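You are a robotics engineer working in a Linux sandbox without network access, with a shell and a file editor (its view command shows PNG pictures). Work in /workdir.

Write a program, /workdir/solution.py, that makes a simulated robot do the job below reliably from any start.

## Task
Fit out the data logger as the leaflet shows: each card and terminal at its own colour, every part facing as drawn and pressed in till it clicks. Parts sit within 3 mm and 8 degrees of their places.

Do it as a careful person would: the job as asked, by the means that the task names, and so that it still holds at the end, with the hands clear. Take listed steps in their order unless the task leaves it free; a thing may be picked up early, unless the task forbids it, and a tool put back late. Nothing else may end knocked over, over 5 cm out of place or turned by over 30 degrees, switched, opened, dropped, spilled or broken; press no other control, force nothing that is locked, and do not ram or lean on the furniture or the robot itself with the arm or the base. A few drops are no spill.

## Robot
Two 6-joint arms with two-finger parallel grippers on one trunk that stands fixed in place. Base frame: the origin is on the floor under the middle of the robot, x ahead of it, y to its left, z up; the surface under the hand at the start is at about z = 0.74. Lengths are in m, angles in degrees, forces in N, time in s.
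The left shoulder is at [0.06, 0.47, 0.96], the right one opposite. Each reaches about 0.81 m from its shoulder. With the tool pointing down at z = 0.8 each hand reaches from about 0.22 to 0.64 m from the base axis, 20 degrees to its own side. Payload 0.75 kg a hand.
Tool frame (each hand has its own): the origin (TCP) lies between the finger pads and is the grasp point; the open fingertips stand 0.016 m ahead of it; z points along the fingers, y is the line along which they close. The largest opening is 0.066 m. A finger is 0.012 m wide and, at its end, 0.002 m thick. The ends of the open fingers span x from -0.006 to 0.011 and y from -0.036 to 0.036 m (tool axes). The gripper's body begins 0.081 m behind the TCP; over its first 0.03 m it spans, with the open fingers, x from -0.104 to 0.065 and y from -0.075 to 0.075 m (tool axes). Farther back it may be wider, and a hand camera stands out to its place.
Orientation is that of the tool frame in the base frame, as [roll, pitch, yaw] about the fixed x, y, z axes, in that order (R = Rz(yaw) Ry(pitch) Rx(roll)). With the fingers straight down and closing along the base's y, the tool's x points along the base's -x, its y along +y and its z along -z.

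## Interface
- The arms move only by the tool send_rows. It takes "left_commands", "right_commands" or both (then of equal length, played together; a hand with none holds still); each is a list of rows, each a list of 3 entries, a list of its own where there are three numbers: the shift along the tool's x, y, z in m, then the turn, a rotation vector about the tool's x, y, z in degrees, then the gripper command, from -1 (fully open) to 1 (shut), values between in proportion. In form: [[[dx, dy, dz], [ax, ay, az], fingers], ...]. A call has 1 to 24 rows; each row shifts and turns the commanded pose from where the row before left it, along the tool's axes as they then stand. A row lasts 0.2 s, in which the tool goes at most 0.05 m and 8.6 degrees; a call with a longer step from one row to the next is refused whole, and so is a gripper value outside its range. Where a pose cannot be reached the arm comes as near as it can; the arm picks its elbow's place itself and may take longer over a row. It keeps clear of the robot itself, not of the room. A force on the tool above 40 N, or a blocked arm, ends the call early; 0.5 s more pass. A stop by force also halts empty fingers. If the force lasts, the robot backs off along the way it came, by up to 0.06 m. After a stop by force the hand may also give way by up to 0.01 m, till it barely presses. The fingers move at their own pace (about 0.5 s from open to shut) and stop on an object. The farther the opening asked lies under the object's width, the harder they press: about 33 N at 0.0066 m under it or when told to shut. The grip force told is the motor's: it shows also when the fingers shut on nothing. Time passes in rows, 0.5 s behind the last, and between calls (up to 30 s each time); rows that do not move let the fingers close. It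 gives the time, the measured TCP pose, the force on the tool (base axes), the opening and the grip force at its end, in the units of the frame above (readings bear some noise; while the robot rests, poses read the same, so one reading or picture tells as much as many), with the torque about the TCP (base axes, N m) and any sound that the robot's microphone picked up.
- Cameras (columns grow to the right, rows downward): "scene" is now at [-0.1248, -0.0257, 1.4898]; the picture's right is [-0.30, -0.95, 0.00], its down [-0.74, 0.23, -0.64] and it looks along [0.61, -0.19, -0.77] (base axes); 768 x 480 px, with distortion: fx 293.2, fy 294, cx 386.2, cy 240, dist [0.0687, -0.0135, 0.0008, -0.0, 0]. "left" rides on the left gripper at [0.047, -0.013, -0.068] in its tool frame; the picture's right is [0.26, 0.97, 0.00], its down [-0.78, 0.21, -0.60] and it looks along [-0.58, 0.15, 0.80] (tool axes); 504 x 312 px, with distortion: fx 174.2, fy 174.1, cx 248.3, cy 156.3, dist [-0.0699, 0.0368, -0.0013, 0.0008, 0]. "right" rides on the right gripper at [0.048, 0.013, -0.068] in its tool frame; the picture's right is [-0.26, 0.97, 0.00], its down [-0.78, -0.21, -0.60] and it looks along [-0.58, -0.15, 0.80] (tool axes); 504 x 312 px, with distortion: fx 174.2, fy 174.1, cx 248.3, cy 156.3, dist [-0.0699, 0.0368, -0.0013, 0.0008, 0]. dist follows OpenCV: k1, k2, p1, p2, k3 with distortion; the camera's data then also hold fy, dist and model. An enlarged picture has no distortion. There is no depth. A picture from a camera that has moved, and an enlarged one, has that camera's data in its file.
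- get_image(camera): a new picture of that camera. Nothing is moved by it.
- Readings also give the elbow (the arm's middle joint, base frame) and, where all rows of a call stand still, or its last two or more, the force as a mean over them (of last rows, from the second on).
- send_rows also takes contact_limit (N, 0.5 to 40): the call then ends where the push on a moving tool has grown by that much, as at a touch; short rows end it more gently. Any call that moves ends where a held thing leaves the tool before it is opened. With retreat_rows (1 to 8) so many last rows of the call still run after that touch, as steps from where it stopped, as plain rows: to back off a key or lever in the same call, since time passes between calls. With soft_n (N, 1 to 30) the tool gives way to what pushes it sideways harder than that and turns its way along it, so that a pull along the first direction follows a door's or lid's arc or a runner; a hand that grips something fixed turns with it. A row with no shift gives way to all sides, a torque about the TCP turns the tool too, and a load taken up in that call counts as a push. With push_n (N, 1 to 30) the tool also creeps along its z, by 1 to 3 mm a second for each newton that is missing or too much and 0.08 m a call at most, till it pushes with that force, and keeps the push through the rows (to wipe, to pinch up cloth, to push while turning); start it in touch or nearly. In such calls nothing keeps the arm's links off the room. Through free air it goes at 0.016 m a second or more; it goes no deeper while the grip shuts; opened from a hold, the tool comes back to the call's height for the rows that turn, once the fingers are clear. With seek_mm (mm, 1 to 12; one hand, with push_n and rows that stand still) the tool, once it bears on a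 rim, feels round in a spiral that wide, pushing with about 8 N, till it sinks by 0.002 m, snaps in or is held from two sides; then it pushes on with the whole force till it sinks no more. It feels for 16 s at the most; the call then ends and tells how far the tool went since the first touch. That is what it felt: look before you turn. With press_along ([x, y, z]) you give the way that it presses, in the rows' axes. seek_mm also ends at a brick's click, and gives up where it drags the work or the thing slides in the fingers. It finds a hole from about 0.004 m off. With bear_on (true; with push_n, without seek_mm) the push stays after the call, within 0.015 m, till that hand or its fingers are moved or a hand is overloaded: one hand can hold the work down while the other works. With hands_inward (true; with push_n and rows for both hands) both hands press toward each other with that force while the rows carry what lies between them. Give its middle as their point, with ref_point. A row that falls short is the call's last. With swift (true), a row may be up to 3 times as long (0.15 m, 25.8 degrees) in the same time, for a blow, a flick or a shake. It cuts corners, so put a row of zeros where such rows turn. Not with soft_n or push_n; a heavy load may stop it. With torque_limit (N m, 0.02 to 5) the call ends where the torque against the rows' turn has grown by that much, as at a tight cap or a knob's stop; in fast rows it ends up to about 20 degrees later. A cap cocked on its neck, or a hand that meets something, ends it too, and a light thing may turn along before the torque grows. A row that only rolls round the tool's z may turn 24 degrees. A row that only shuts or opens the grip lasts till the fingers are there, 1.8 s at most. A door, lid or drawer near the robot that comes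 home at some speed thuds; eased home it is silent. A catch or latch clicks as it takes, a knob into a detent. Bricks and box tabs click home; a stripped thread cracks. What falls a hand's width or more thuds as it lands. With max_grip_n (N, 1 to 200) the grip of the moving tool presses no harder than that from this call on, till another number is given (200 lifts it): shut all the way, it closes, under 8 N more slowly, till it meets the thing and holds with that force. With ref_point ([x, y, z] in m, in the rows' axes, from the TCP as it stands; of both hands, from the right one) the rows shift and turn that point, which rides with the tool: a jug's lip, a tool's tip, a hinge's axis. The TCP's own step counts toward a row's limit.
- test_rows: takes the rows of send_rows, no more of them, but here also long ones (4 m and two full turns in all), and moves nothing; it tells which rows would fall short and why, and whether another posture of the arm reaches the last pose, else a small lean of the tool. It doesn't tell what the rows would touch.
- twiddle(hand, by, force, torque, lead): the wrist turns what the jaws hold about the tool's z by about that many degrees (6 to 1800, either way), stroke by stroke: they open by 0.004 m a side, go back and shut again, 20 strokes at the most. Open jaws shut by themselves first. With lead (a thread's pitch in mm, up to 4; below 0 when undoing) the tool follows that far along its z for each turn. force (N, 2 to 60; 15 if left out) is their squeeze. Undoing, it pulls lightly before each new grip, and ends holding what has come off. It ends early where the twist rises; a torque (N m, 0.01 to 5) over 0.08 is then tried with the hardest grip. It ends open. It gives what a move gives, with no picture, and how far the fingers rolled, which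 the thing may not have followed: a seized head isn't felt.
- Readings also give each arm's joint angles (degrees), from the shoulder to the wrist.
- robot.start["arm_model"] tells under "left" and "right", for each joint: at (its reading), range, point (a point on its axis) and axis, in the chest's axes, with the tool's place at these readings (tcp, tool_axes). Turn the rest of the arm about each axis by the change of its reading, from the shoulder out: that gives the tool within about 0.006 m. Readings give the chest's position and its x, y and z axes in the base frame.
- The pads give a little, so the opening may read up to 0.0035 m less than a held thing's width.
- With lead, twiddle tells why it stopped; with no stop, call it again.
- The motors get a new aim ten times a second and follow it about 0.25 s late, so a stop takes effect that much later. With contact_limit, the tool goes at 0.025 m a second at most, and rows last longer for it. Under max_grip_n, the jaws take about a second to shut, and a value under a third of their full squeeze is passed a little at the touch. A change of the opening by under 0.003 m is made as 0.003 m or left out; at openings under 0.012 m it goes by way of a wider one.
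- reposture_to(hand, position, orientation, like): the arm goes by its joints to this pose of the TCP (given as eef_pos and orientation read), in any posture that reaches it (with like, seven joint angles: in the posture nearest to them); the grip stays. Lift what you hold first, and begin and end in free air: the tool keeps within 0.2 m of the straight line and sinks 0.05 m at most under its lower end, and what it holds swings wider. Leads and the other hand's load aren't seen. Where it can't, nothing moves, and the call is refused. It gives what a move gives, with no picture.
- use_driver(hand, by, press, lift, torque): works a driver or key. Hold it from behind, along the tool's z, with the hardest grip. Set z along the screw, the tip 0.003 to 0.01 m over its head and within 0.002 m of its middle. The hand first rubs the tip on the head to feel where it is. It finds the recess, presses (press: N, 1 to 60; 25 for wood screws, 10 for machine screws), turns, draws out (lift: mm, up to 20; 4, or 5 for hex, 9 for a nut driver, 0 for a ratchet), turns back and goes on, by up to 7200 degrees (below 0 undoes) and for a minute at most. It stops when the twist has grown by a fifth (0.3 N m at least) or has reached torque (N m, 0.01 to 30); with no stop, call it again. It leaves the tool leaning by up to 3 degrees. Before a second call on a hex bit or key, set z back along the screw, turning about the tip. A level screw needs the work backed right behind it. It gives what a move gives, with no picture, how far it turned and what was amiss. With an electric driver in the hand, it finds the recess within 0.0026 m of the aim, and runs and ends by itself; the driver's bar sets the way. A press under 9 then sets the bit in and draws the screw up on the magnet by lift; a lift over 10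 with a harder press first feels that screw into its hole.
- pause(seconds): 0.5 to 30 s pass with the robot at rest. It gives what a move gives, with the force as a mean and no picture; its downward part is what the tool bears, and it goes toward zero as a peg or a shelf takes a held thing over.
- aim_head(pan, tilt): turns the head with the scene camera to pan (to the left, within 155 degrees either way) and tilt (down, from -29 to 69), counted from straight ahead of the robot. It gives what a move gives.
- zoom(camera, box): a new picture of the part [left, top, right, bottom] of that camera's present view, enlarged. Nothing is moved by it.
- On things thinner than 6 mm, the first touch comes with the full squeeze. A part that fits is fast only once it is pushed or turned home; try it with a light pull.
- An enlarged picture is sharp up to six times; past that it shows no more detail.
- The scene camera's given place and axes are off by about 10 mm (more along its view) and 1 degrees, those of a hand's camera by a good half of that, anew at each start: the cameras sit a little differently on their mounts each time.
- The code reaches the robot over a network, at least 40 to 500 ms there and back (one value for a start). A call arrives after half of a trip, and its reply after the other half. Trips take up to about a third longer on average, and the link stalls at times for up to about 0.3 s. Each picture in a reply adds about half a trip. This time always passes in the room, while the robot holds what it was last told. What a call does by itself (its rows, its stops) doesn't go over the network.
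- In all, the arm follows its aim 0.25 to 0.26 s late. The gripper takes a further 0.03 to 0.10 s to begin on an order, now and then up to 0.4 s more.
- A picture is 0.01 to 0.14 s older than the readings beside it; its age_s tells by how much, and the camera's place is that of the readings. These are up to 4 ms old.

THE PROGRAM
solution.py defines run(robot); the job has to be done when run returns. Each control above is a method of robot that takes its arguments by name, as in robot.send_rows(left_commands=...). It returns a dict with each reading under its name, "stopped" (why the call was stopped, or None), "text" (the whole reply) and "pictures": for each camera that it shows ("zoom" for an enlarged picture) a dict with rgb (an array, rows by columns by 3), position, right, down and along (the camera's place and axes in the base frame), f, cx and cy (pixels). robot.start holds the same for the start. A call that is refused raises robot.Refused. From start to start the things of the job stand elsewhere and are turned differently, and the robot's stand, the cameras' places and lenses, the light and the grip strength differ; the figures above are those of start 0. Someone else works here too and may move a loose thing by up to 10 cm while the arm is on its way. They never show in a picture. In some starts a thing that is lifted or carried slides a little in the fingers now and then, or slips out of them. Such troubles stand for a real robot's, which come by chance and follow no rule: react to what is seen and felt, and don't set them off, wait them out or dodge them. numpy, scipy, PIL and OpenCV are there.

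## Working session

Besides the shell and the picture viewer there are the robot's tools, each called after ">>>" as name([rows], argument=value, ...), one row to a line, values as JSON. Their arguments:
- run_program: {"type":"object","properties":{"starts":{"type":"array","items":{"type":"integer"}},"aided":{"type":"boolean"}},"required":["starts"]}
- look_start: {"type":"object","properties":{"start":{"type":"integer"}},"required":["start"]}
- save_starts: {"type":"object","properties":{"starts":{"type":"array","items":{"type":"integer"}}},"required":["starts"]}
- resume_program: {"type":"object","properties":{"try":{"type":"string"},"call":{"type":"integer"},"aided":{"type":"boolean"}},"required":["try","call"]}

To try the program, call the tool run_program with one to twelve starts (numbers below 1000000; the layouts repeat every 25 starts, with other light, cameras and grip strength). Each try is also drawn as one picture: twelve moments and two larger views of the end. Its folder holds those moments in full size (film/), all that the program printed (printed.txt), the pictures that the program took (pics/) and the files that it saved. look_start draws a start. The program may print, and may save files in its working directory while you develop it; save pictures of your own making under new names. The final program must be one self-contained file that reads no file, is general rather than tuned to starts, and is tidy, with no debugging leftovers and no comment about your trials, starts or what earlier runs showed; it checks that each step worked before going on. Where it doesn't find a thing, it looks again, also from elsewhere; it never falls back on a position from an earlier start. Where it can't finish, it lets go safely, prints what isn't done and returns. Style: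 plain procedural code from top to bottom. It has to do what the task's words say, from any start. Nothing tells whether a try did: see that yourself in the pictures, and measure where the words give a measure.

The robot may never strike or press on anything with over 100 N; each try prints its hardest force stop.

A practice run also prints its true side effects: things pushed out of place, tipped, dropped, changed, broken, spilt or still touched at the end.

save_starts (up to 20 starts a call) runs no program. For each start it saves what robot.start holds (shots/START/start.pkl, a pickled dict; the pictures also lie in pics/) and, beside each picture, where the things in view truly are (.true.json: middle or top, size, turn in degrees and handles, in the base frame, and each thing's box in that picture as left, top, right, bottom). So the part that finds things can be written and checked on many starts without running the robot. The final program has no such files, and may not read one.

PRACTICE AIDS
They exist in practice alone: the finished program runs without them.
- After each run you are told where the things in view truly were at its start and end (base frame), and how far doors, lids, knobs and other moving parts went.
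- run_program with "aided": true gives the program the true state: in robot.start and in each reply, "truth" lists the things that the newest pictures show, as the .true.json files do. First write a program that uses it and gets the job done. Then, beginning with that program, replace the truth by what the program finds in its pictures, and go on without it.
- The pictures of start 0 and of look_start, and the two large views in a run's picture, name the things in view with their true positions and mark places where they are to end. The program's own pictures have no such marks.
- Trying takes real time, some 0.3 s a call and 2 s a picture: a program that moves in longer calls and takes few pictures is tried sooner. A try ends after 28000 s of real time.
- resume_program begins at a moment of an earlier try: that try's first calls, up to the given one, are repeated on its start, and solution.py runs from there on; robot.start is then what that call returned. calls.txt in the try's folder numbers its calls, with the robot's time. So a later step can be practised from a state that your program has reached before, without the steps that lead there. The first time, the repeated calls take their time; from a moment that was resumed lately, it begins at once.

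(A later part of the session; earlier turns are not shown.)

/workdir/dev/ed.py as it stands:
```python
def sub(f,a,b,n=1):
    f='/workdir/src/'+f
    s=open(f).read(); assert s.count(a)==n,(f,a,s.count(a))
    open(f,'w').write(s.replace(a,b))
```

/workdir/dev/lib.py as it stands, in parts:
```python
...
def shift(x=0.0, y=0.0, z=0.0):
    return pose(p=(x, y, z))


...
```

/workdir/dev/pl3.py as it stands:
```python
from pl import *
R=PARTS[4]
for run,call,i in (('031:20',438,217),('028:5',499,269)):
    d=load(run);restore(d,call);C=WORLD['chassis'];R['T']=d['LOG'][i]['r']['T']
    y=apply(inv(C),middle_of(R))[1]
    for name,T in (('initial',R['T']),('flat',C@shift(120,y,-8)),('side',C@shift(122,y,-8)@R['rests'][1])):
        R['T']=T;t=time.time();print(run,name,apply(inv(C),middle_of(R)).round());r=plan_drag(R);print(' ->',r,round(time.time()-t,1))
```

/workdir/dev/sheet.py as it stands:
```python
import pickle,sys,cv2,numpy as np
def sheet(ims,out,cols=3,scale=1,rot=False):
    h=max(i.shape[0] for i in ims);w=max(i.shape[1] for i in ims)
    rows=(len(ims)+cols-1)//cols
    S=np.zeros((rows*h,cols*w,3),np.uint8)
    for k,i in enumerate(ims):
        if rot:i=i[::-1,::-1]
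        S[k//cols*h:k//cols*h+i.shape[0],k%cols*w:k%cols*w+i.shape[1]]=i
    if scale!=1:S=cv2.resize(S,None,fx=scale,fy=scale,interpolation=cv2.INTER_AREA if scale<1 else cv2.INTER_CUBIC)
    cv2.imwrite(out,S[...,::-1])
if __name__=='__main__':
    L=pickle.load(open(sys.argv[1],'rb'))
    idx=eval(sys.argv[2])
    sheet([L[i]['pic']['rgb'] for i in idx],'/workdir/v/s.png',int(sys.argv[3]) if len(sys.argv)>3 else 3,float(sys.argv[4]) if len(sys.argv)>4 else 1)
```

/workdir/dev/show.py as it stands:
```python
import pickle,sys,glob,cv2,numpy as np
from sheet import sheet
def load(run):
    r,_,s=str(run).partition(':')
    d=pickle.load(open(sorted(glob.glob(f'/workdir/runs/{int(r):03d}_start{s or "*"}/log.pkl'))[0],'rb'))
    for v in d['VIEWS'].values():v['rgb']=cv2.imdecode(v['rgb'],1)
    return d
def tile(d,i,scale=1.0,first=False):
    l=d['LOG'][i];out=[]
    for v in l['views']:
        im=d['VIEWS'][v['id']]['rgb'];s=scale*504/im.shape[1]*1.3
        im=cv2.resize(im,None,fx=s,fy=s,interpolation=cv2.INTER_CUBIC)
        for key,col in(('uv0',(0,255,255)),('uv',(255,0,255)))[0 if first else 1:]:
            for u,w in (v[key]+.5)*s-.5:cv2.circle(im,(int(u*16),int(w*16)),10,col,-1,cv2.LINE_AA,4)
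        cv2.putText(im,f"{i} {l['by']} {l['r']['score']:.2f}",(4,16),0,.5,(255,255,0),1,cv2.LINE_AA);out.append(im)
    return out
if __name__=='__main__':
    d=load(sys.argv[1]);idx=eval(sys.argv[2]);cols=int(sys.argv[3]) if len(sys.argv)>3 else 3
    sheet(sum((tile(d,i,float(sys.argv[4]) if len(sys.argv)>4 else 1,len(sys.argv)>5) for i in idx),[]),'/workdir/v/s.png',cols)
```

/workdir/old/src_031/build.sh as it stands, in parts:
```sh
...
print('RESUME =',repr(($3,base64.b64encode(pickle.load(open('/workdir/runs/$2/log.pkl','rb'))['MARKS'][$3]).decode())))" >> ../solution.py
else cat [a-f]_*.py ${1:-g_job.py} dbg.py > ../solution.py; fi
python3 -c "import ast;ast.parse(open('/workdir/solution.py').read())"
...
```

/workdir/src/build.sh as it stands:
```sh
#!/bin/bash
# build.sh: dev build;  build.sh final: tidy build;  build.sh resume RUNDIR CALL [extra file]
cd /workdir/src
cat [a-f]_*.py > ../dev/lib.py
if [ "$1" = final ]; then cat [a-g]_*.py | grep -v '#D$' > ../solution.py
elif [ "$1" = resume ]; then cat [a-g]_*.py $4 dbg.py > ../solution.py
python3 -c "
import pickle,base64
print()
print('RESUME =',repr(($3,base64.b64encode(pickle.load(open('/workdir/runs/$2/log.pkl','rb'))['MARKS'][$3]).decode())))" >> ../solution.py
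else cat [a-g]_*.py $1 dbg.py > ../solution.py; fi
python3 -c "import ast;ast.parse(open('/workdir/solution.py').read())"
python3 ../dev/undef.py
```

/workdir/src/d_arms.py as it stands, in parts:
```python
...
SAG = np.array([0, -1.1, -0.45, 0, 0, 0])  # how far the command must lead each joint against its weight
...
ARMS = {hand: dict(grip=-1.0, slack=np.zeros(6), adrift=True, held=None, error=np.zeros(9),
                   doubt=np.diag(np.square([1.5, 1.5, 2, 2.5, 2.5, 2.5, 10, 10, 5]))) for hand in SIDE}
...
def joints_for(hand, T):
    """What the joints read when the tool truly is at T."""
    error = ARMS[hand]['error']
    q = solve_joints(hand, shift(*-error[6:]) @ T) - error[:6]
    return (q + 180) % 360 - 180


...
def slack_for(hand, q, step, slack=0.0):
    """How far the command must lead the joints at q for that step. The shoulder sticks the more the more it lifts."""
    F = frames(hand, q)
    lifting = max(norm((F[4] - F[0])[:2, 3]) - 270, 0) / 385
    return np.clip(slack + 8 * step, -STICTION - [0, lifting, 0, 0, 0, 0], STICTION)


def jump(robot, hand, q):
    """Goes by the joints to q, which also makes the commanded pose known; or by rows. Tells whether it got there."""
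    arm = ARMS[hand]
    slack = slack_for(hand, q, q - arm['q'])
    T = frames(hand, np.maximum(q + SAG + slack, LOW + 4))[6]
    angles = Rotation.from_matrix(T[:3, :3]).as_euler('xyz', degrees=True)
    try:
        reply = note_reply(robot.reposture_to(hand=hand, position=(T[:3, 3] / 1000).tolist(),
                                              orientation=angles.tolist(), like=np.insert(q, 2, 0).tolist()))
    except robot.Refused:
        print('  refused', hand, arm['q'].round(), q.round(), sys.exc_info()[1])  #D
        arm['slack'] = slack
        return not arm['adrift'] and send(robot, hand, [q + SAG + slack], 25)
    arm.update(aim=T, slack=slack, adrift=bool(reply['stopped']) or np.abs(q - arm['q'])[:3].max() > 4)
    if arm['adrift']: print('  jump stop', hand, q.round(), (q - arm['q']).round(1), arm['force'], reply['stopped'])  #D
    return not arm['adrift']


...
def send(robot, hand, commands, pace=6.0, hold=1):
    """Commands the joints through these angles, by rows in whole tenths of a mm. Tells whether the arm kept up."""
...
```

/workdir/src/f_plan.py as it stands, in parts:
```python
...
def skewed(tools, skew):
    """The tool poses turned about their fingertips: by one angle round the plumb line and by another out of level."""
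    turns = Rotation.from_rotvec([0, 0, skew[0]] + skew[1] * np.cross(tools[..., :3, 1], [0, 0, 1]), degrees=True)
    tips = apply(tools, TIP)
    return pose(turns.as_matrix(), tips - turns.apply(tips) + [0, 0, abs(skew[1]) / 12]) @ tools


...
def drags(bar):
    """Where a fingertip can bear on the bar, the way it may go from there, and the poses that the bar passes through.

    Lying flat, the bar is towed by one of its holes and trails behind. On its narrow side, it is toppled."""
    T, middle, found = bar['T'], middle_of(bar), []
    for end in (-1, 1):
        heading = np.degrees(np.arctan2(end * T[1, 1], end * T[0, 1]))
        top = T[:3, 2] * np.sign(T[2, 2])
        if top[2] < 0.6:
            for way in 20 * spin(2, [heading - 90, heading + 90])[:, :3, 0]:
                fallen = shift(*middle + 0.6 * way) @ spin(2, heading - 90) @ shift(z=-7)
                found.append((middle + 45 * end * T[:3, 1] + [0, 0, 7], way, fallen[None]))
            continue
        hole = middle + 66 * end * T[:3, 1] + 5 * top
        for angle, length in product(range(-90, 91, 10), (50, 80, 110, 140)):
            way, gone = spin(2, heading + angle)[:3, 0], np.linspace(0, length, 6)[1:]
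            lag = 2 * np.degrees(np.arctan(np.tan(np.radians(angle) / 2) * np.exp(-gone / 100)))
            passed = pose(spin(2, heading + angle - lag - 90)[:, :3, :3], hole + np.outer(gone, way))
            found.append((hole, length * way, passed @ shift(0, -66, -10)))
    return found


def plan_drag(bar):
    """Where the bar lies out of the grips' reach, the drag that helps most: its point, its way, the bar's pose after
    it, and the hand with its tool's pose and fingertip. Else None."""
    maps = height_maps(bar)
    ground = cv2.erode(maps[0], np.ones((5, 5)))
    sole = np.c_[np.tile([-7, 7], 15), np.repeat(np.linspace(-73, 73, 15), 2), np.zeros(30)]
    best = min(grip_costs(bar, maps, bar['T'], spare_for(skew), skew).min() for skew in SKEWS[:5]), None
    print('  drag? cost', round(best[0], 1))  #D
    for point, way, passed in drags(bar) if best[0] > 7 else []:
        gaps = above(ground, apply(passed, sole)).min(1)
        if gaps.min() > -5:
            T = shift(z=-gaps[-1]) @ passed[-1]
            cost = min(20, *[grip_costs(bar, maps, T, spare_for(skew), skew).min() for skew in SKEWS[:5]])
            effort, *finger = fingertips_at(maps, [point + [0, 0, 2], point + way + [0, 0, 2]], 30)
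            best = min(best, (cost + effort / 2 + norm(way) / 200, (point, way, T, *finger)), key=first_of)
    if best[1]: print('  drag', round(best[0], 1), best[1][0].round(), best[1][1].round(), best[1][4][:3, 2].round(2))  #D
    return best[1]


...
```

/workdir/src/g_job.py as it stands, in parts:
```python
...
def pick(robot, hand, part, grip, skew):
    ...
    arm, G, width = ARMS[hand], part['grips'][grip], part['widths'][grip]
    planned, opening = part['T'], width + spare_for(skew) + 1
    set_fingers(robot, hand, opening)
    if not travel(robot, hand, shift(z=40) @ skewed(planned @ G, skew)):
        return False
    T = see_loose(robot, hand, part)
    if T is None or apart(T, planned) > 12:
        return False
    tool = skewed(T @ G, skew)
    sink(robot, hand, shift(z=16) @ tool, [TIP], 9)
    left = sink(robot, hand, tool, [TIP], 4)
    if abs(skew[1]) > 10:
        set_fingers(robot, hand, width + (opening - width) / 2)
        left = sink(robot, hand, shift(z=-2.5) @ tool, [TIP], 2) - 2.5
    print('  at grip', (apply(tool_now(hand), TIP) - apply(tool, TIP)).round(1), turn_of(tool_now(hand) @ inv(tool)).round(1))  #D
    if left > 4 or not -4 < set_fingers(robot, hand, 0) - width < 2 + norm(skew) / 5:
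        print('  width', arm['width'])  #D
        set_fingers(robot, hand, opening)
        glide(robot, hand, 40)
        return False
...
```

```bash
cd /workdir; awk '/-- call 504/,/-- call 594/' runs/035_start20/printed.txt | cut -c1-220; sed -n '590,625p' runs/035_start20/calls.txt | cut -c1-200
```

```text
-- call 504 cpu 38
 [45] [46]  scores card retainer [0.55]
  found card retainer 0.55 [ 644.1 -121.4  754.1] [-1. -1.  5.] False inf
  drag? cost 5.6
  plan card retainer 17.2 5.8 (0, -20) [330.  60. 740.]
    right tips [  0. -20.   5.] closing [-1.  0.  0.] along [-0.01  0.3  -0.95] [ 0.    0.31 -0.95] x up -0.3
  travel right [ 28.  59.  46.  12.  49. -77.] lift [0. 0. 0. 0.] short 0.0
 [48]  seen [-0.9  1.7  1.2 -0.6  0.8  0.3] [0.65] 0.64
    sink [ 1.1 11.9] [-0.7 -0.9 11.9] [ 0.1 -0.3  0.1] [-9.2 -4.5  0.8] [-0.1 -0.4 -0.9  0.3 -0.4 -0.2]
    sink [0.7 3.2] [ 0.5 -0.5  3.2] [ 0.1 -0.4  0.1] [-8.5 -4.   2.3] [-0.1 -0.4 -0.9  0.2 -0.2 -0. ]
    sink [0.8 0.4] [0.8 0.  0.4] [ 0.1 -0.3  0.1] [-10.1  -5.7   1.3] [-0.1 -0.6 -0.7  0.2 -0.1  0. ]
    sink [0.9 0.4] [0.9 0.1 0.4] [ 0.1 -0.2  0.1] [-1.2 -0.9  1.1] [-0.1 -0.7 -0.4  0.2 -0.2  0.1]
    sink [0.8 0.2] [0.8 0.1 0.2] [ 0.1 -0.2  0.1] [-1.2  0.1  1.5] [-0.1 -0.7 -0.5  0.2 -0.1  0.2]
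    sink [ 1.1 14.3] [ 1.1 -0.3 14.3] [ 0.2 -0.1 -0.3] [-8.1 -4.5  1.5] [-0.  -0.5 -0.4  0.2 -0.2 -0.1]
    sink [1.4 7.9] [-0.7 -1.2  7.9] [-0.2  0.4 -0.3] [-9.2 -6.   1.3] [ 0.  -0.7 -0.5  0.3 -0.5 -0.3]
    sink [1.3 4.1] [ 0.3 -1.3  4.1] [-0.1  0.2 -0.3] [-8.6 -4.3  1.9] [ 0.1 -0.7 -0.4  0.4 -0.6 -0.5]
    sink [2.6 5.1] [2.5 0.6 5.1] [ 0.3 -0.6  0. ] [1.2 0.2 1. ] [ 0.1 -0.4 -0.4  0.2 -0.1 -0.1]
    sink [ 1.3 -0.7] [-0.9 -0.9 -0.7] [-0.1  0.1  0. ] [-9.3 -5.5  1.8] [ 0.1 -0.4 -1.   0.1  0.2 -0. ]
    sink [ 0.8 -0.7] [-0.5 -0.6 -0.7] [-0.1  0.2  0.1] [-10.2  -6.1   2.5] [ 0.2 -0.5 -0.6  0.2 -0.3 -0. ]
    sink [ 0.3 -0.4] [-0.  -0.3 -0.4] [-0.1  0.2  0.1] [-10.9  -5.7   2.3] [ 0.2 -0.7 -0.2  0.2 -0.7 -0. ]
    sink [0.5 0.9] [-0.5  0.   0.9] [-0.1  0.2  0.2] [ 0.4 -0.1  2. ] [ 0.2 -0.7 -0.4  0.1 -0.3  0.1]
    sink [0.4 1. ] [-0.1  0.3  1. ] [0.  0.2 0.1] [ 0.3 -0.3  1.7] [ 0.2 -0.7 -0.3 -0.  -0.4  0.2]
    sink [0.4 0.8] [-0.2  0.3  0.8] [0.  0.2 0.1] [-0.5 -0.5  1.3] [ 0.2 -0.6 -0.4 -0.1 -0.4  0.3]
  at grip [-0.2  0.3 -1.7] [0.  0.2 0.1]
  gripped 13.7 of 14
  glid 30 [-0.7  0.7 29.2] [-0.  -0.1  0.2] 44.0
 [49]  held [ 0.5  0.3  0.4  0.1 -0.4 -0.2] 0.25
 [50] [51]  held [ 0.5  0.6  2.9 -3.5 -1.7  0.7] 0.61
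  travel right [ 62.  46.  72.   7.  45. -34.] lift [-20.   0.   0.   0.] short 0.0
  jump stop right [ 28.  40.  44.  11.  50. -76.] [ -0.  -17.2  -0.8  -0.    0.5   0.4] [-4.5 -2.5 -0.6] stopped (right hand): the force on the tool passed its limit at 40 N (the readings are from after the stop); the co
  travel right [ 62.  46.  72.   7.  45. -34.] lift [-11.   0. -11.   0.] short 0.0
  jump stop right [ 28.  47.  45.  11.  49. -77.] [-0.  -9.3 -0.3  0.1  0.2  0.1] [ 4.1  1.7 -0.2] stopped (right hand): the force on the tool passed its limit at 40 N (the readings are from after the stop); the commande
  travel right [ 62.  46.  72.   7.  45. -34.] lift [-20.   0. -20.   0.] short 0.0
  jump stop right [ 28.  36.  45.  11.  49. -77.] [  0.1 -18.8  -1.1  -0.2   0.2   0.5] [ 0.  -0.6 -2.2] stopped (right hand): the force on the tool passed its limit at 40 N (the readings are from after the stop); the co
    sink [  1.9 184. ] [ -1.6  -1.1 184. ] [-0.4  0.3  0. ] [-8.5 -4.9  0.4] [-0.1 -0.5 -0.8  0.3 -0.2 -0. ]
    sink [  1.  179.4] [ -0.9   0.4 179.4] [-0.1  0.3  0.3] [-1.7  0.1  1.7] [-0.  -0.7 -0.5 -0.2 -0.3  0.5]
    sink [  0.7 177. ] [  0.5  -0.5 177. ] [-0.2  0.1  0.1] [-2.4 -0.9  1.7] [-0.  -0.7 -0.1  0.1 -0.7  0.2]
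    sink [  1.7 172.9] [  1.7  -0.5 172.9] [ 0.  -0.4 -0.4] [3.2 1.9 0.6] [ 0.1 -0.7 -0.3  0.4 -0.1 -0.1]
    sink [  0.6 170.6] [  0.6   0.1 170.6] [ 0.4 -0.1 -0.4] [-2.3 -1.8  1.1] [ 0.1 -0.5 -0.5  0.   0.  -0.2]
    sink [  1.  163.3] [ -0.9  -0.5 163.3] [-0.2  0.2  0.1] [-9.4 -4.5  0.9] [ 0.1 -0.7 -0.6  0.1 -0.1  0.1]
    sink [  1.5 159.1] [ -1.3  -0.8 159.1] [-0.3  0.4  0.1] [-8.4 -4.5  0.2] [ 0.1 -0.7 -0.5  0.1 -0.5  0.1]
    sink [  1.5 154.1] [ -1.3  -0.7 154.1] [-0.4  0.7  0.1] [-8.8 -5.4  0.8] [ 0.1 -0.9 -0.   0.3 -1.3 -0.1]
    sink [  3.6 153.6] [  3.6   0.6 153.6] [ 0.2 -0.7 -0.2] [0.9 0.  1.8] [ 0.1 -0.6 -0.1  0.3 -0.1 -0.1]
    sink [  0.9 148.7] [  0.3   0.8 148.7] [ 0.1 -0.1  0.1] [3.6 1.2 1. ] [ 0.1 -0.7 -0.2  0.1 -0.1  0.1]
    sink [  0.8 145.9] [ -0.1   0.7 145.9] [0.1 0.  0.1] [-0.7 -0.7  2.4] [-0.  -0.6 -0.2  0.  -0.3  0.2]
    sink [  0.4 142. ] [  0.1   0.3 142. ] [-0.  -0.   0.1] [-0.9 -0.6  0.8] [-0.  -0.6 -0.2  0.1 -0.3  0.3]
    sink [  0.9 135.6] [ -0.7  -0.5 135.6] [-0.2  0.6 -0.2] [-5.  -2.3  1.8] [ 0.  -0.9  0.2  0.2 -0.7 -0.2]
    sink [  0.3 130.7] [ -0.1  -0.3 130.7] [ 0.1  0.  -0.3] [3.4 1.6 0.5] [ 0.1 -0.6 -0.5  0.   0.2 -0.1]
    sink [  1.6 125. ] [ -1.3  -1.  125. ] [-0.3  0.2  0.1] [-8.2 -4.3  1.5] [ 0.1 -0.7 -0.6  0.1 -0.2  0.1]
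    sink [  0.4 121.7] [  0.3  -0.3 121.7] [-0.2 -0.   0. ] [-1.8 -0.3  1. ] [ 0.1 -0.8 -0.2  0.3 -0.4  0. ]
    sink [  0.8 121.2] [  0.5   0.6 121.2] [ 0.1 -0.3  0.1] [-1.2 -0.1  1.1] [ 0.1 -0.4 -0.4  0.2 -0.2  0.1]
    sink [  0.3 115.5] [  0.2   0.2 115.5] [ 0.1 -0.1 -0.2] [-6.1 -2.8  1.8] [ 0.  -0.6 -0.4  0.1 -0.1 -0. ]
    sink [  0.6 112.5] [ -0.6  -0.2 112.5] [-0.   0.1 -0.1] [-3.4 -1.2  3.4] [ 0.  -0.4 -0.4  0.2 -0.4 -0.1]
    sink [  0.1 112.6] [  0.1   0.  112.6] [ 0.  -0.1 -0.2] [-7.8 -4.7  7.1] [ 0.  -0.  -0.4  0.4 -0.7 -0.4]
  glid 35 [ 0.8  0.8 36.2] [ 0.2 -0.4  0.2] 49.0
  travel right [ -1. -21. 116.   1.  83.  -2.] lift [0. 0. 0. 0.] short 0.0
-- call 561 cpu 41
 [52] [53]  scores card retainer [0.48]
  scores card retainer [0.21 0.3  0.23 0.24 0.14 0.2  0.1  0.11 0.09 0.14 0.03 0.14 0.13 0.14]
  found card retainer 0.48 [ 649.9 -117.3  756.9] [  3. -21.   6.] False inf
  drag? cost 1.8
  plan card retainer 14.0 2.2 (0, 0) [330.  60. 740.]
    right tips [  0. -40.   5.] closing [1. 0. 0.] along [ 0.32  0.27 -0.91] [ 0.    0.21 -0.98] x up 0.22
  travel right [ 27.  60.  44.   8.  51. 104.] lift [0. 0. 0. 0.] short 0.0
 [83]  seen [ 3.5 -0.1 -2.1 -0.2  6.6 -0.6] [0.79] 0.72
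    sink [ 1.8 18.6] [-1.5 -1.  18.6] [ 0.3 -5.   0.1] [-10.8  -6.1   1.3] [-0.2 -0.2 -1.4  0.4  0.5  0. ]
    sink [2.1 8.8] [-2.  -0.6  8.8] [ 0.7 -3.  -0.3] [-12.5  -5.8   1.6] [-0.1 -0.3 -1.3  0.2  0.3 -0.1]
    sink [0.8 2.5] [-0.4 -0.6  2.5] [ 0.9 -2.3 -0.2] [-12.3  -5.5   1. ] [-0.  -0.4 -1.2  0.   0.3  0.1]
    sink [0.7 1.4] [-0.7 -0.1  1.4] [ 0.7 -1.6 -0.1] [-9.2 -3.9  2.2] [-0.1 -0.6 -0.7  0.  -0.1  0.2]
    sink [0.5 1.4] [-0.5 -0.1  1.4] [ 0.7 -1.7 -0.1] [-8.3 -3.6  1.2] [-0.1  0.2 -2.5 -0.   1.2  0.4]
    sink [1.8 7. ] [1.5 0.9 7. ] [ 0.9 -1.6 -0.4] [-14.7  -7.5   2.4] [-0.1  0.1 -1.2  0.   0.4  0. ]
    sink [ 4.3 18.3] [ 3.9  2.  18.3] [ 1.  -2.3 -0.2] [-22.8 -11.2   6.1] [-0.1  1.4 -0.9  0.2  0.  -0. ]
    sink [ 0.5 25.9] [ 0.4  0.3 25.9] [ 0.5 -1.4 -0.2] [-14.9  -7.1   4.2] [-0.2  1.8 -2.4  0.2  1.1 -0. ]
    sink [ 1.4 19.5] [-1.2 -0.8 19.5] [ 0.4 -0.9 -0.2] [-2.1 -1.8  3.9] [-0.1  2.3 -4.   0.1  2.   0.2]
    sink [ 1.4 19.4] [-1.2 -0.8 19.4] [ 0.4 -0.9 -0.2] [-3.2 -2.2  4.3] [-0.   3.3 -5.2  0.   2.3  0.2]
  stop right [-14.3  -7.    4.3] [-0.   4.2 -7.3 -0.1  3.4  0.3] None
  at grip [-2.1 -1.2 14.4] [ 0.4 -0.8 -0.3]
  width 27.0
  glid 40 [ 0.3  0.3 40.8] [ 0.1 -0.2  0.1] 28.0
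  travel right [ -1. -21. 116.   1.  83.  -2.] lift [0. 0. 0. 0.] short 0.0
-- call 594 cpu 74
590 735.9 s reposture_to
591 737.3 s send_rows
592 740.1 s send_rows
593 741.8 s reposture_to
594 743.4 s reposture_to
595 743.5 s zoom
596 744.1 s zoom
597 746.7 s send_rows
598 748.4 s reposture_to
599 750.0 s reposture_to
600 750.0 s zoom
601 750.4 s zoom
602 752.0 s send_rows
603 753.2 s send_rows
604 754.2 s send_rows
605 755.2 s send_rows
606 756.1 s send_rows
607 757.1 s send_rows
608 758.1 s send_rows
609 759.1 s send_rows
610 760.1 s send_rows
611 761.1 s send_rows
612 762.1 s send_rows
613 763.1 s send_rows
614 764.1 s send_rows
615 765.1 s send_rows
616 766.7 s send_rows
617 769.1 s send_rows
618 769.2 s zoom
619 770.7 s reposture_to
620 772.2 s reposture_to
621 773.4 s reposture_to
622 773.5 s zoom
623 773.7 s zoom
624 775.1 s send_rows
625 776.1 s send_rows
```

```bash
cd /workdir/dev; python3 show.py 35:20 "[48,49,50,51,53,83]" 2 1.0 >/dev/null 2>&1; ls -la ../v/s.png
```

```text
-rw-r--r-- 1 agent agent 2358599 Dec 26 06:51 ../v/s.png
```

View /workdir/v/s.png

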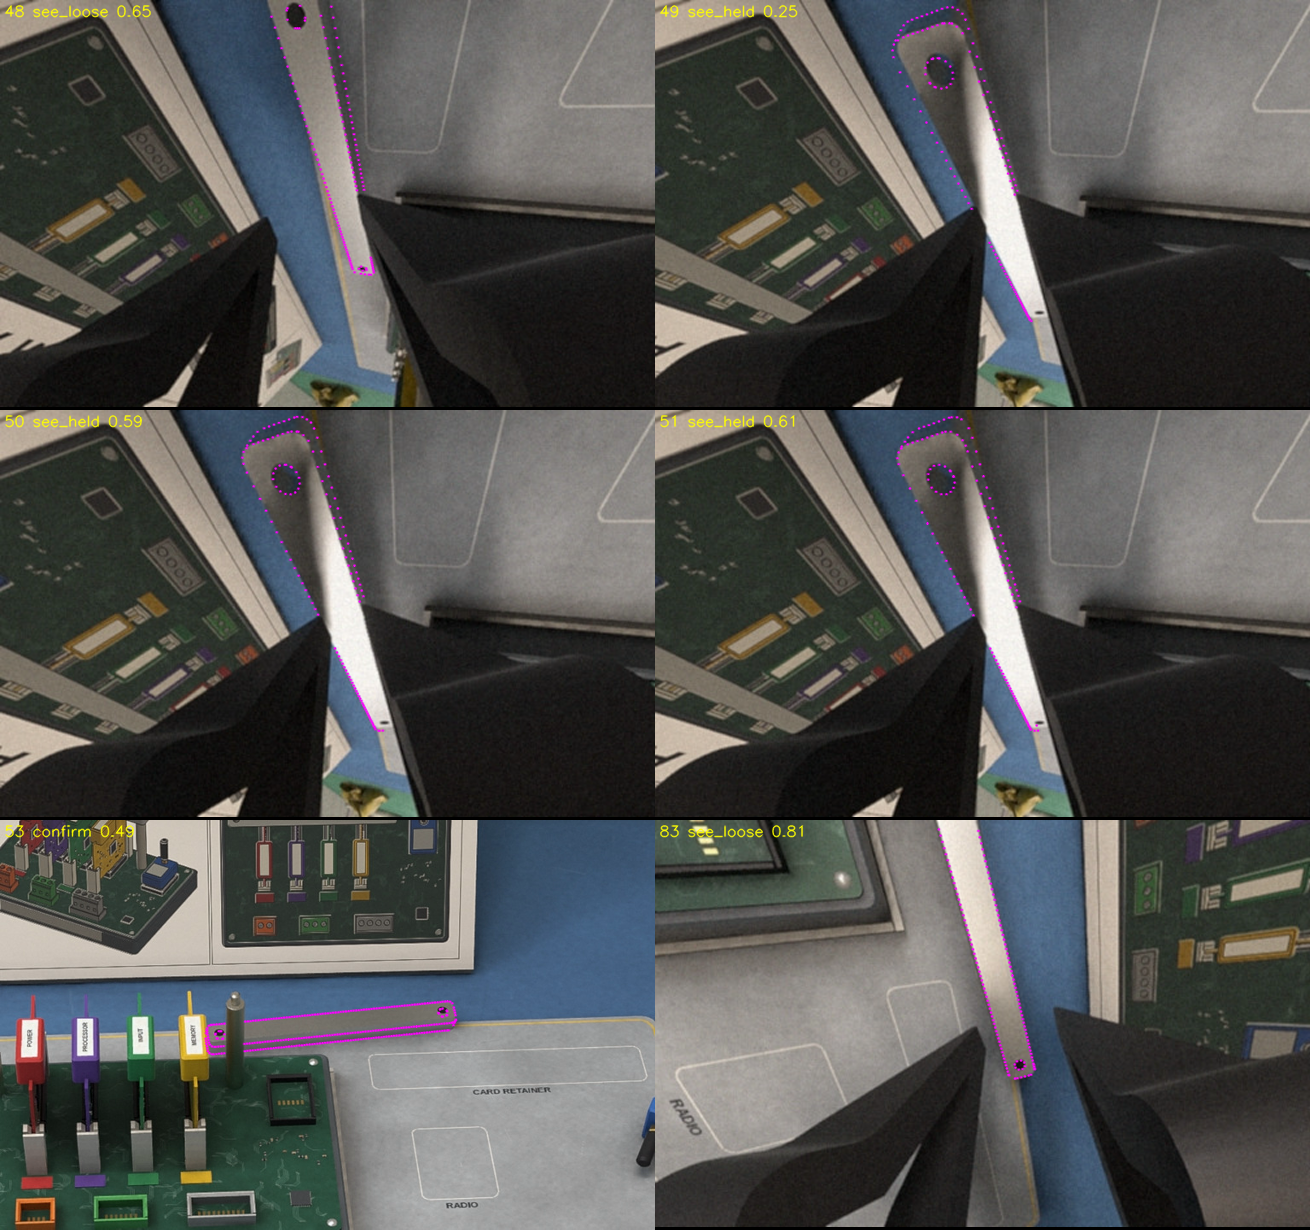

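```bash
cd /workdir/dev; cat > q1.py <<'E'
import pickle,glob,numpy as np,re
np.set_printoptions(precision=1,suppress=True,linewidth=200)
rows=[]
for f in sorted(glob.glob('/workdir/runs/03[15]_*/log.pkl')+glob.glob('/workdir/runs/029_*/log.pkl')):
    d=pickle.load(open(f,'rb'))
    for j in d['JOINTS']:
        if j[1]=='glide' and j[6][2]<56: rows.append((round(j[6][2],1),round(j[6][1],1),round(np.linalg.norm(j[7]),1),j[7],(j[5]-j[6])[1:3],j[6][3:],f[14:25]))
for r in sorted(rows,key=lambda r:r[0]):print(*r)
E
python3 q1.py | head -70; grep -h "jump stop\|^  stop" ../runs/02[5-9]_*/printed.txt ../runs/03*/printed.txt | cut -c1-170
```

```text
23.6 64.4 11.9 [-10.7   5.   -1.3] [-1.1  0.2] [ 29.8  77.9 109. ] 029_start17
24.0 63.2 10.6 [-9.2  5.1 -1.3] [-1.2  0.7] [ 30.2  76.7 114.7] 029_start14
27.4 63.7 4.2 [ 1.6 -0.2 -3.9] [-3.   0.1] [ 30.7  75.1 107.3] 029_start17
28.4 66.0 7.1 [ 5.9  2.4 -3.2] [-2.3 -1. ] [  9.8  65.5 105.3] 035_start20
28.5 62.4 8.0 [ 6.8 -3.7 -2. ] [-2.4 -0.7] [ 31.   73.8 112.8] 029_start14
30.6 61.3 5.1 [ 3.8 -2.  -2.7] [-2.  -1.7] [ 38.   71.4 107.5] 031_start22
30.9 62.5 3.0 [-0.7  0.6 -2.9] [-2.3 -1. ] [ 46.   72.3 109.1] 029_start15
31.4 58.8 2.4 [-0.3 -1.2 -2.1] [-1.7 -1.8] [ 26.7  73.3 113.4] 029_start12
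31.7 60.0 4.2 [ 0.2 -0.7 -4.1] [-2.6 -0.7] [-24.9  72.   56.7] 029_start13
32.2 60.0 11.0 [ 9.9 -4.7 -0.9] [-2.7  0.7] [ 33.9  70.8 110. ] 029_start14
33.4 60.1 4.5 [ 2.2 -0.5 -3.9] [-2.6 -0.8] [ 39.5  71.4 -72.2] 029_start14
33.5 59.9 3.3 [-1.1  0.4 -3.1] [-2.3 -0.2] [ 25.9  67.6 113.1] 031_start19
33.6 61.2 16.6 [15.1  6.7 -1.5] [-2.3 -0.6] [ 35.   70.3 103.7] 031_start24
34.1 61.7 7.4 [ 3.  -6.2 -2.8] [-2.1 -1.5] [ -47.6   62.2 -111.9] 029_start13
34.2 61.2 7.0 [ 5.9 -2.9 -2.5] [-2.1 -1.3] [ 37.6  71.1 103. ] 031_start21
34.3 61.7 15.0 [13.  -6.4 -3.8] [-2.1 -0.9] [ 47.1  68.7 106.2] 029_start15
34.3 60.9 2.9 [-0.7 -1.4 -2.5] [-2.7  0.2] [ 40.9  62.3 107.4] 029_start16
34.4 60.3 3.8 [ 1.1 -1.8 -3.2] [-2.6 -0.6] [ 26.5  66.1 112.4] 031_start19
34.5 60.2 13.2 [11.7 -5.3 -2.9] [-2.3 -0.7] [ 40.   70.5 -73.1] 029_start14
34.6 60.4 5.2 [ 3.2 -1.8 -3.7] [-2.  -1.6] [ 32.6  71.  104.6] 029_start17
35.6 60.5 3.7 [ 1.9 -0.9 -3.1] [-2.2 -1.4] [ -35.1   62.2 -116.9] 029_start13
35.9 54.9 6.2 [-3.8 -3.5 -3.4] [-1.6 -1.1] [-24.   69.7  55.8] 029_start13
35.9 61.1 12.0 [10.4  5.4 -2.7] [-2.5 -0.3] [ 36.3  69.7 102.4] 031_start24
36.1 60.1 8.0 [ 6.8 -3.3 -2.6] [-2.2 -1.3] [ 40.5  66.7 102.7] 031_start22
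36.6 57.6 3.7 [ 1.3 -0.3 -3.5] [-2.7 -0.5] [ 29.7  68.7 110. ] 029_start12
37.1 61.3 10.9 [ 9.  -5.3 -3.2] [-2.  -1.6] [43.1 69.6 97.8] 031_start21
37.3 59.1 3.7 [ 0.5 -0.7 -3.6] [-2.3 -1.2] [ 36.4  68.8 107.5] 029_start14
37.5 59.5 4.3 [ 1.8 -1.  -3.8] [-2.4 -1.4] [ 40.4  67.3 -74.7] 029_start14
37.6 62.2 2.8 [ 1.1 -0.4 -2.5] [-2.9 -0.4] [ -51.7   62.  -107.2] 029_start17
37.7 52.0 5.4 [-3.8  3.  -2.3] [-2.2  0.2] [-19.7  72.6  51.2] 029_start18
38.0 58.6 4.3 [ 1.8 -1.1 -3.7] [-2.8 -0.1] [ 29.5  63.7 109.1] 031_start19
38.1 61.8 4.2 [ 1.5 -2.1 -3.3] [-2.3 -1.1] [ -49.2   59.1 -103.8] 029_start14
38.2 60.3 4.9 [ 2.   1.2 -4.3] [-2.7 -0.7] [ 38.3  68.4 100.6] 031_start24
38.5 60.4 5.2 [ 2.2 -1.1 -4.6] [-2.8 -0.7] [ 48.9  66.5 103.8] 029_start15
38.7 61.5 4.0 [-0.3 -1.5 -3.7] [-2.6 -0.7] [ -53.3   58.9 -105.7] 029_start13
38.7 57.5 3.1 [ 0.4 -1.7 -2.6] [-2.5 -0.6] [ -37.    61.7 -115. ] 031_start13
38.8 59.2 4.6 [ 0.8 -1.  -4.4] [-2.4 -1.2] [ 43.   65.6 100.8] 031_start22
38.9 59.7 7.0 [ 5.3  3.4 -3. ] [-2.6 -0.5] [ 37.6  66.8 101.1] 031_start24
39.2 60.6 13.4 [12.   5.1 -3.1] [-2.8 -0.2] [ 45.7  58.7 101.7] 029_start16
39.5 57.3 3.1 [ 0.6 -0.6 -3. ] [-2.7 -0.1] [ 33.9  67.2 106.5] 029_start12
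39.6 60.9 4.5 [ 1.9 -3.  -2.8] [-2.6 -0.3] [ -53.2   60.1 -104.9] 031_start21
39.9 58.7 2.6 [-0.2  0.1 -2.6] [-2.3 -1. ] [ -43.6   61.9 -104.3] 031_start13
39.9 60.5 4.5 [ 1.9  1.2 -3.9] [-2.6 -0.9] [42.3 67.5 96.3] 031_start24
40.3 60.4 3.5 [ 1.5 -1.6 -2.7] [-2.2 -1.6] [ -54.7   58.3 -103.9] 031_start24
40.4 58.4 7.0 [ 4.  -4.9 -2.9] [-2.5 -0.8] [ -38.5   58.2 -111.3] 029_start13
40.4 58.6 4.7 [ 2.8  1.1 -3.6] [-2.3 -1.2] [ 49.9  68.8 -78.9] 031_start13
40.5 57.9 5.7 [ 4.1 -2.4 -3.2] [-2.6 -0.7] [ 31.2  61.9 108.1] 031_start19
40.6 60.5 7.8 [ 3.5 -5.9 -3.7] [-2.1 -1.4] [-48.9  60.3 -98.7] 029_start15
40.8 58.5 12.1 [ 6.5 -9.8 -2.8] [-2.4 -0.7] [ -39.8   57.5 -110.2] 029_start13
40.8 58.0 4.2 [ 0.8  0.  -4.1] [-2.7 -0.3] [ 34.3  61.7 105.7] 031_start19
41.2 60.4 4.5 [ 1.6  0.7 -4.1] [-2.5 -0.9] [-8.5 68.2 92.1] 029_start12
41.2 59.9 5.6 [ 2.  -2.9 -4.3] [-2.2 -1.3] [ -49.7   57.4 -101.8] 029_start16
41.3 56.6 3.5 [ 0.2 -1.  -3.4] [-2.7 -0.5] [ -40.1   59.3 -111.6] 031_start13
41.7 60.2 3.2 [ 0.2 -1.  -3. ] [-2.4 -1.1] [ -54.5   58.2 -100.2] 031_start20
41.7 60.2 3.7 [ 0.4 -0.8 -3.6] [-2.6 -0.7] [ -50.9   57.  -102.7] 031_start22
41.8 59.8 8.0 [ 3.6 -6.3 -3.4] [-2.5 -0.5] [-54.9  56.6 -99.9] 031_start13
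42.1 58.3 3.8 [ 0.3 -0.4 -3.8] [-2.6 -0.7] [ 47.2  66.9 -85. ] 029_start17
42.1 59.6 4.6 [ 1.7 -2.  -3.8] [-2.2 -1.3] [ -55.7   57.2 -102.3] 031_start24
42.2 59.9 3.7 [ 0.9 -0.7 -3.5] [-2.7 -0.7] [ -51.5   59.3 -101.1] 031_start23
42.3 56.1 7.1 [ 5.2 -3.1 -3.8] [-2.5 -1. ] [ 38.3  64.9 102.8] 029_start12
42.7 60.4 7.2 [ 3.2 -5.3 -3.6] [-2.7 -0.5] [-58.   55.5 -96.1] 029_start13
42.8 57.9 3.7 [ 2.6  0.7 -2.6] [-2.6 -0.6] [45.7 66.6 95.8] 031_start24
42.9 59.3 4.3 [ 0.6 -1.4 -4. ] [-2.  -1.8] [ -58.5   57.2 -101.3] 029_start13
42.9 57.7 14.0 [12.6 -5.6 -2.6] [-2.4 -0.6] [43.2 65.1 95. ] 029_start17
42.9 59.4 10.7 [ 5.5 -8.4 -3.6] [-2.1 -0.9] [ -55.   54. -101.] 031_start19
42.9 57.0 6.7 [ 4.1 -3.1 -4.3] [-2.5 -0.7] [ 35.9  60.2 104.5] 031_start19
43.0 49.1 12.4 [ 8.7 -8.9  0. ] [-2.3 -0.7] [-21.6  70.2  50.3] 031_start19
43.0 56.9 3.0 [ 0.9 -0.3 -2.8] [-2.3 -1.4] [ 47.2  65.9 -81.6] 031_start23
43.1 60.7 6.5 [ 2.9 -4.3 -3.9] [-2.6 -0.7] [-59.9  56.8 -98.4] 029_start13
43.2 58.4 4.0 [ 0.7 -1.5 -3.6] [-2.9 -0.1] [ -45.1   55.6 -106.9] 029_start13
  jump stop right [ 63.  37. 100. -72.  39.  28.] [  1.4 -11.7  19.8  -3.   -7.1  90.3] [-2.5 -5.7  2.1] t: 1656.6
  jump stop left [ 46.  43.  45. -23.  62.  50.] [ 0.2 -8.5  0.5 -0.1 -0.4 -0. ] [ 2.  -0.8  0.9] t: 2043.0
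  jump stop right [ 23.  54.  28.  44.  76. -73.] [ 0.2 -5.2  0.4  0.3 -0.4 -0.2] [26.4 10.8 -8.2] t: 1007.4
  stop left [10.4  7.9 29.9] [6.1 2.8 1.7 2.7 0.7 0.5] None
  jump stop right [ 50.  51.  70.  47.  53. -94.] [23.4  0.7  2.3  0.9  5.3 -6.5] [-5.9 -3.3  2.3] stopped (right hand): the arm was blocked; the commanded pose is now th
  jump stop right [22. 38. 51. 17. 75. 80.] [ -6.9 -28.5  20.   -6.4   1.5 -21.5] [ 0.7  1.9 -2.3] stopped (right hand): the force on the tool passed its limit at 40 N (t
  stop right [ 2.2 -0.3  0.4] [-0.1 -2.8 -0.5  0.   0.7  0.5] stopped in row 8 (right hand): the held thing left the tool; the commanded pose is now the measured one
  jump stop right [ 28.  40.  44.  11.  50. -76.] [ -0.  -17.2  -0.8  -0.    0.5   0.4] [-4.5 -2.5 -0.6] stopped (right hand): the force on the tool passed its limit at 4
  jump stop right [ 28.  47.  45.  11.  49. -77.] [-0.  -9.3 -0.3  0.1  0.2  0.1] [ 4.1  1.7 -0.2] stopped (right hand): the force on the tool passed its limit at 40 N (t
  jump stop right [ 28.  36.  45.  11.  49. -77.] [  0.1 -18.8  -1.1  -0.2   0.2   0.5] [ 0.  -0.6 -2.2] stopped (right hand): the force on the tool passed its limit at 4
  stop right [-14.3  -7.    4.3] [-0.   4.2 -7.3 -0.1  3.4  0.3] None
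```

```bash
cd /workdir/dev; python3 show.py 35:20 "[33,37,42,44]" 2 1.0 >/dev/null 2>&1; ls -la ../v/s.png;  awk '/-- call 438/,/-- call 504/' ../runs/035_start20/printed.txt | grep -v sink | cut -c1-200
```

```text
-rw-r--r-- 1 agent agent 1583572 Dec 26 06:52 ../v/s.png
-- call 438 cpu 1
 [0] [1]  scores card retainer [0.28 0.36 0.17 0.1  0.4  0.08 0.04 0.14 0.23 0.04 0.04 0.33 0.22 0.05]
  found card retainer 0.63 [ 667.  -166.7  750.4] [-176.  -11.   32.] False inf
  drag? cost inf
  drag 21.4 [ 661. -101.  758.] [-22.  45.   0.] [ 0.38  0.66 -0.64]
  travel right [ 26.  62.  51.  52.  34. -72.] lift [0. 0. 0. 0.] short 0.0
 [33]  seen [ 0.4 -2.2  1.4  0.7 -0.3 -0.2] [0.66] 0.17
  travel right [  0. -21. 117.   0.  84.  -2.] lift [0. 0. 0. 0.] short 0.0
-- call 456 cpu 34
 [34] [35]  scores card retainer [0.67]
  found card retainer 0.67 [ 666.8 -166.7  750.7] [-175.  -12.   32.] False inf
  drag? cost inf
  drag 21.3 [ 660. -101.  759.] [-23.  44.   0.] [ 0.38  0.66 -0.64]
  travel right [ 26.  61.  52.  52.  34. -72.] lift [0. 0. 0. 0.] short 0.0
 [37]  seen [11.1 -3.2 10.8  0.2  3.5 -0.1] [0.4] 0.13
  travel right [  0. -21. 117.   0.  84.  -2.] lift [0. 0. 0. 0.] short 0.0
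-- call 465 cpu 35
 [38] [39]  scores card retainer [0.67]
  found card retainer 0.67 [ 666.5 -166.7  750.9] [-175.  -12.   32.] False inf
  travel right [28. 40. 47.  0. 92. -4.] lift [0. 0. 0. 0.] short 0.0
 [41]  bearings right [ 3.1 -1.7 -2.2  0.8 -0.2  0. ] 0.51 prior [3.2 4.3 3.4 1.4 0.8 1.4]
 [42]  scores card retainer [0.61]
  found card retainer 0.61 [ 666.1 -165.3  751.1] [-175.  -13.   32.] False inf
  travel right [ -1. -21. 116.   1.  83.  -2.] lift [0. 0. 0. 0.] short 0.0
  drag? cost inf
  drag 21.2 [ 659. -100.  759.] [-23.  44.   0.] [ 0.38  0.66 -0.64]
  travel right [ 25.  61.  53.  53.  33. -73.] lift [0. 0. 0. 0.] short 0.0
 [44]  seen [-1.4  1.   2.3  0.3 -0.2  0.3] [0.71] 0.65
    tow 20.0 [2.  2.3 0.2] [-1.7 -3.4  6.2]
    tow 30.0 [-7.8 19.8 -0.4] [0.7 0.6 3.1]
    tow 40.0 [-6.8 20.6 -0.4] [ 2.2 -1.6  5.9]
    tow 50.0 [-6.3 22.  -0.3] [ 2.5 -3.5  5.7]
    tow 60.0 [-6.1 23.5 -0.4] [-3.1 -7.4  8.8]
    tow 70.0 [-15.9  39.9  -0.3] [-6.3 -7.8  7.9]
    tow 80.0 [-17.   44.9  -0.3] [-3.7 -6.3  7.5]
  glid 30 [ 0.1  0.4 28.9] [-0.1 -0.   0. ] 52.0
  travel right [ -1. -21. 116.   1.  83.  -2.] lift [0. 0. 0. 0.] short 0.0
-- call 504 cpu 38
```

View /workdir/v/s.png

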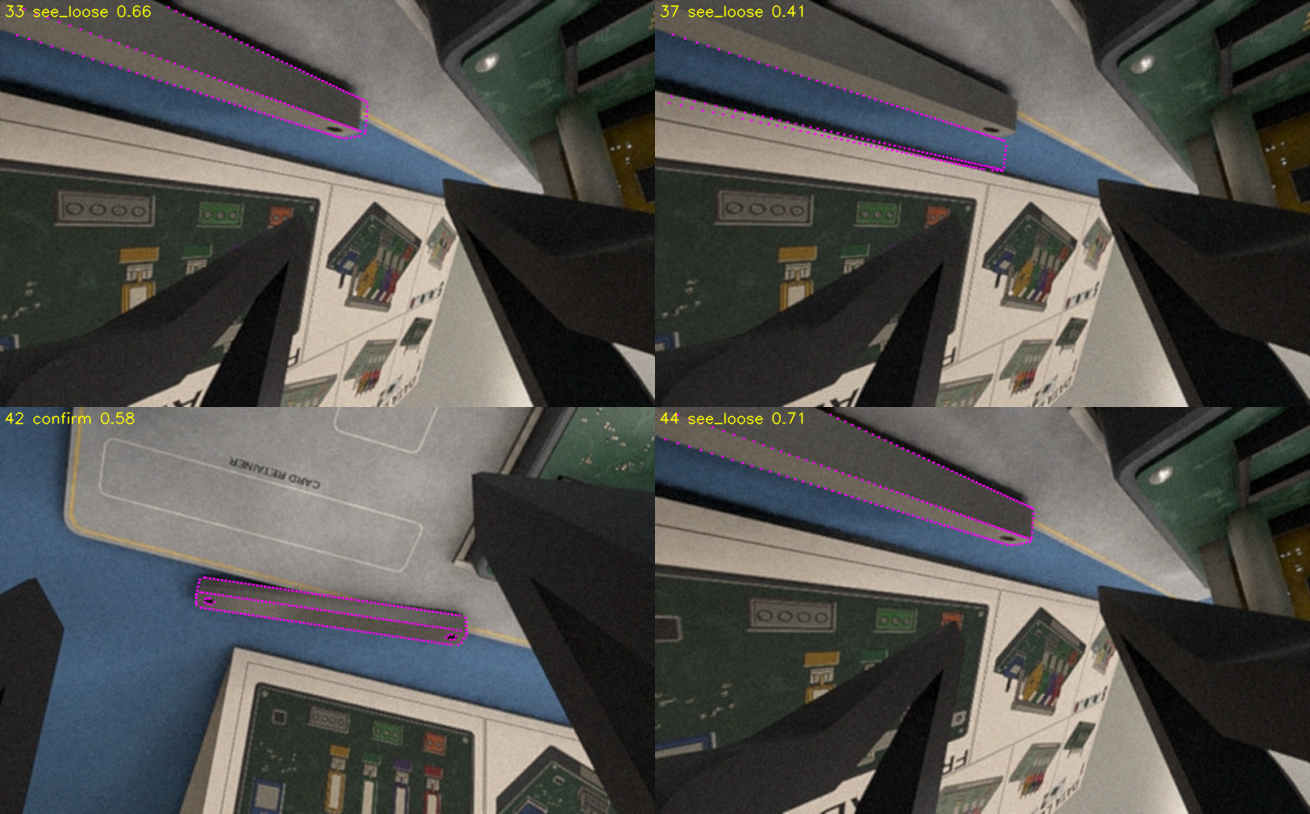

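```bash
cd /workdir/src; PYTHONPATH=../dev python3 - <<'E'
from ed import sub
sub('d_arms.py','''    """Goes by the joints to q, which also makes the commanded pose known; or by rows. Tells whether it got there."""
    arm = ARMS[hand]
    slack = slack_for(hand, q, q - arm['q'])
''','''    """Goes by the joints to q, which also makes the commanded pose known; or by rows. Tells whether it got there.

    A stretched arm is raised slowly, since the shoulder's friction would read as a large force."""
    arm = ARMS[hand]
    slack = slack_for(hand, q, q - arm['q'])
    if max(q[2], arm['q'][2]) < 54 and q[1] < arm['q'][1] - 3 and not arm['adrift']:
        if not send(robot, hand, [q + SAG + slack], 10):
            return False
''')
sub('g_job.py','''    tool = skewed(T @ G, skew)
''','''    tool = skewed(T @ G, skew)
    if joints_for(hand, shift(z=16) @ tool)[2] < 29:
        return False
''')
sub('f_plan.py',"np.linspace(0, length, 6)[1:]","np.linspace(0, length, 7)")
sub('f_plan.py',"if gaps.min() > -5:","if gaps.min() > min(gaps[0], 0) - 3.5 and gaps[-1] > -4:")
E
./build.sh; cd ../dev; sed -i "s/print(' ->',r,/print(' ->',/" pl3.py; python3 pl3.py 2>&1 | cut -c1-150
```

```text
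unused globals ['make_card', 'make_terminal']
031:20 initial [ 116. -154.    3.]
  drag? cost inf
  drag 6.7 [ 675. -231.  753.] [ 10. -79.   0.] [ 0.5   0.   -0.87]
 -> 0.9
031:20 flat [ 120. -154.   -3.]
  drag? cost inf
  drag 6.7 [ 668. -232.  750.] [  18. -109.    0.] [ 0.56 -0.32 -0.77]
 -> 0.5
031:20 side [ 122. -154.   -1.]
  drag? cost inf
  drag 20.4 [ 670. -211.  754.] [20. -0.  0.] [ 0.64  0.   -0.77]
 -> 0.1
028:5 initial [ 121. -229.   -1.]
  drag? cost inf
  drag 0.9 [ 655. -199.  754.] [-108.  -20.    0.] [ 0.5   0.   -0.87]
 -> 2.0
028:5 flat [ 120. -229.   -3.]
  drag? cost inf
  drag 4.6 [ 664. -329.  750.] [  0. -50.   0.] [ 0.45 -0.45 -0.77]
 -> 0.5
028:5 side [ 122. -229.   -1.]
  drag? cost inf
  drag 20.3 [ 666. -308.  754.] [20.  0.  0.] [ 0.5   0.   -0.87]
 -> 0.1
```

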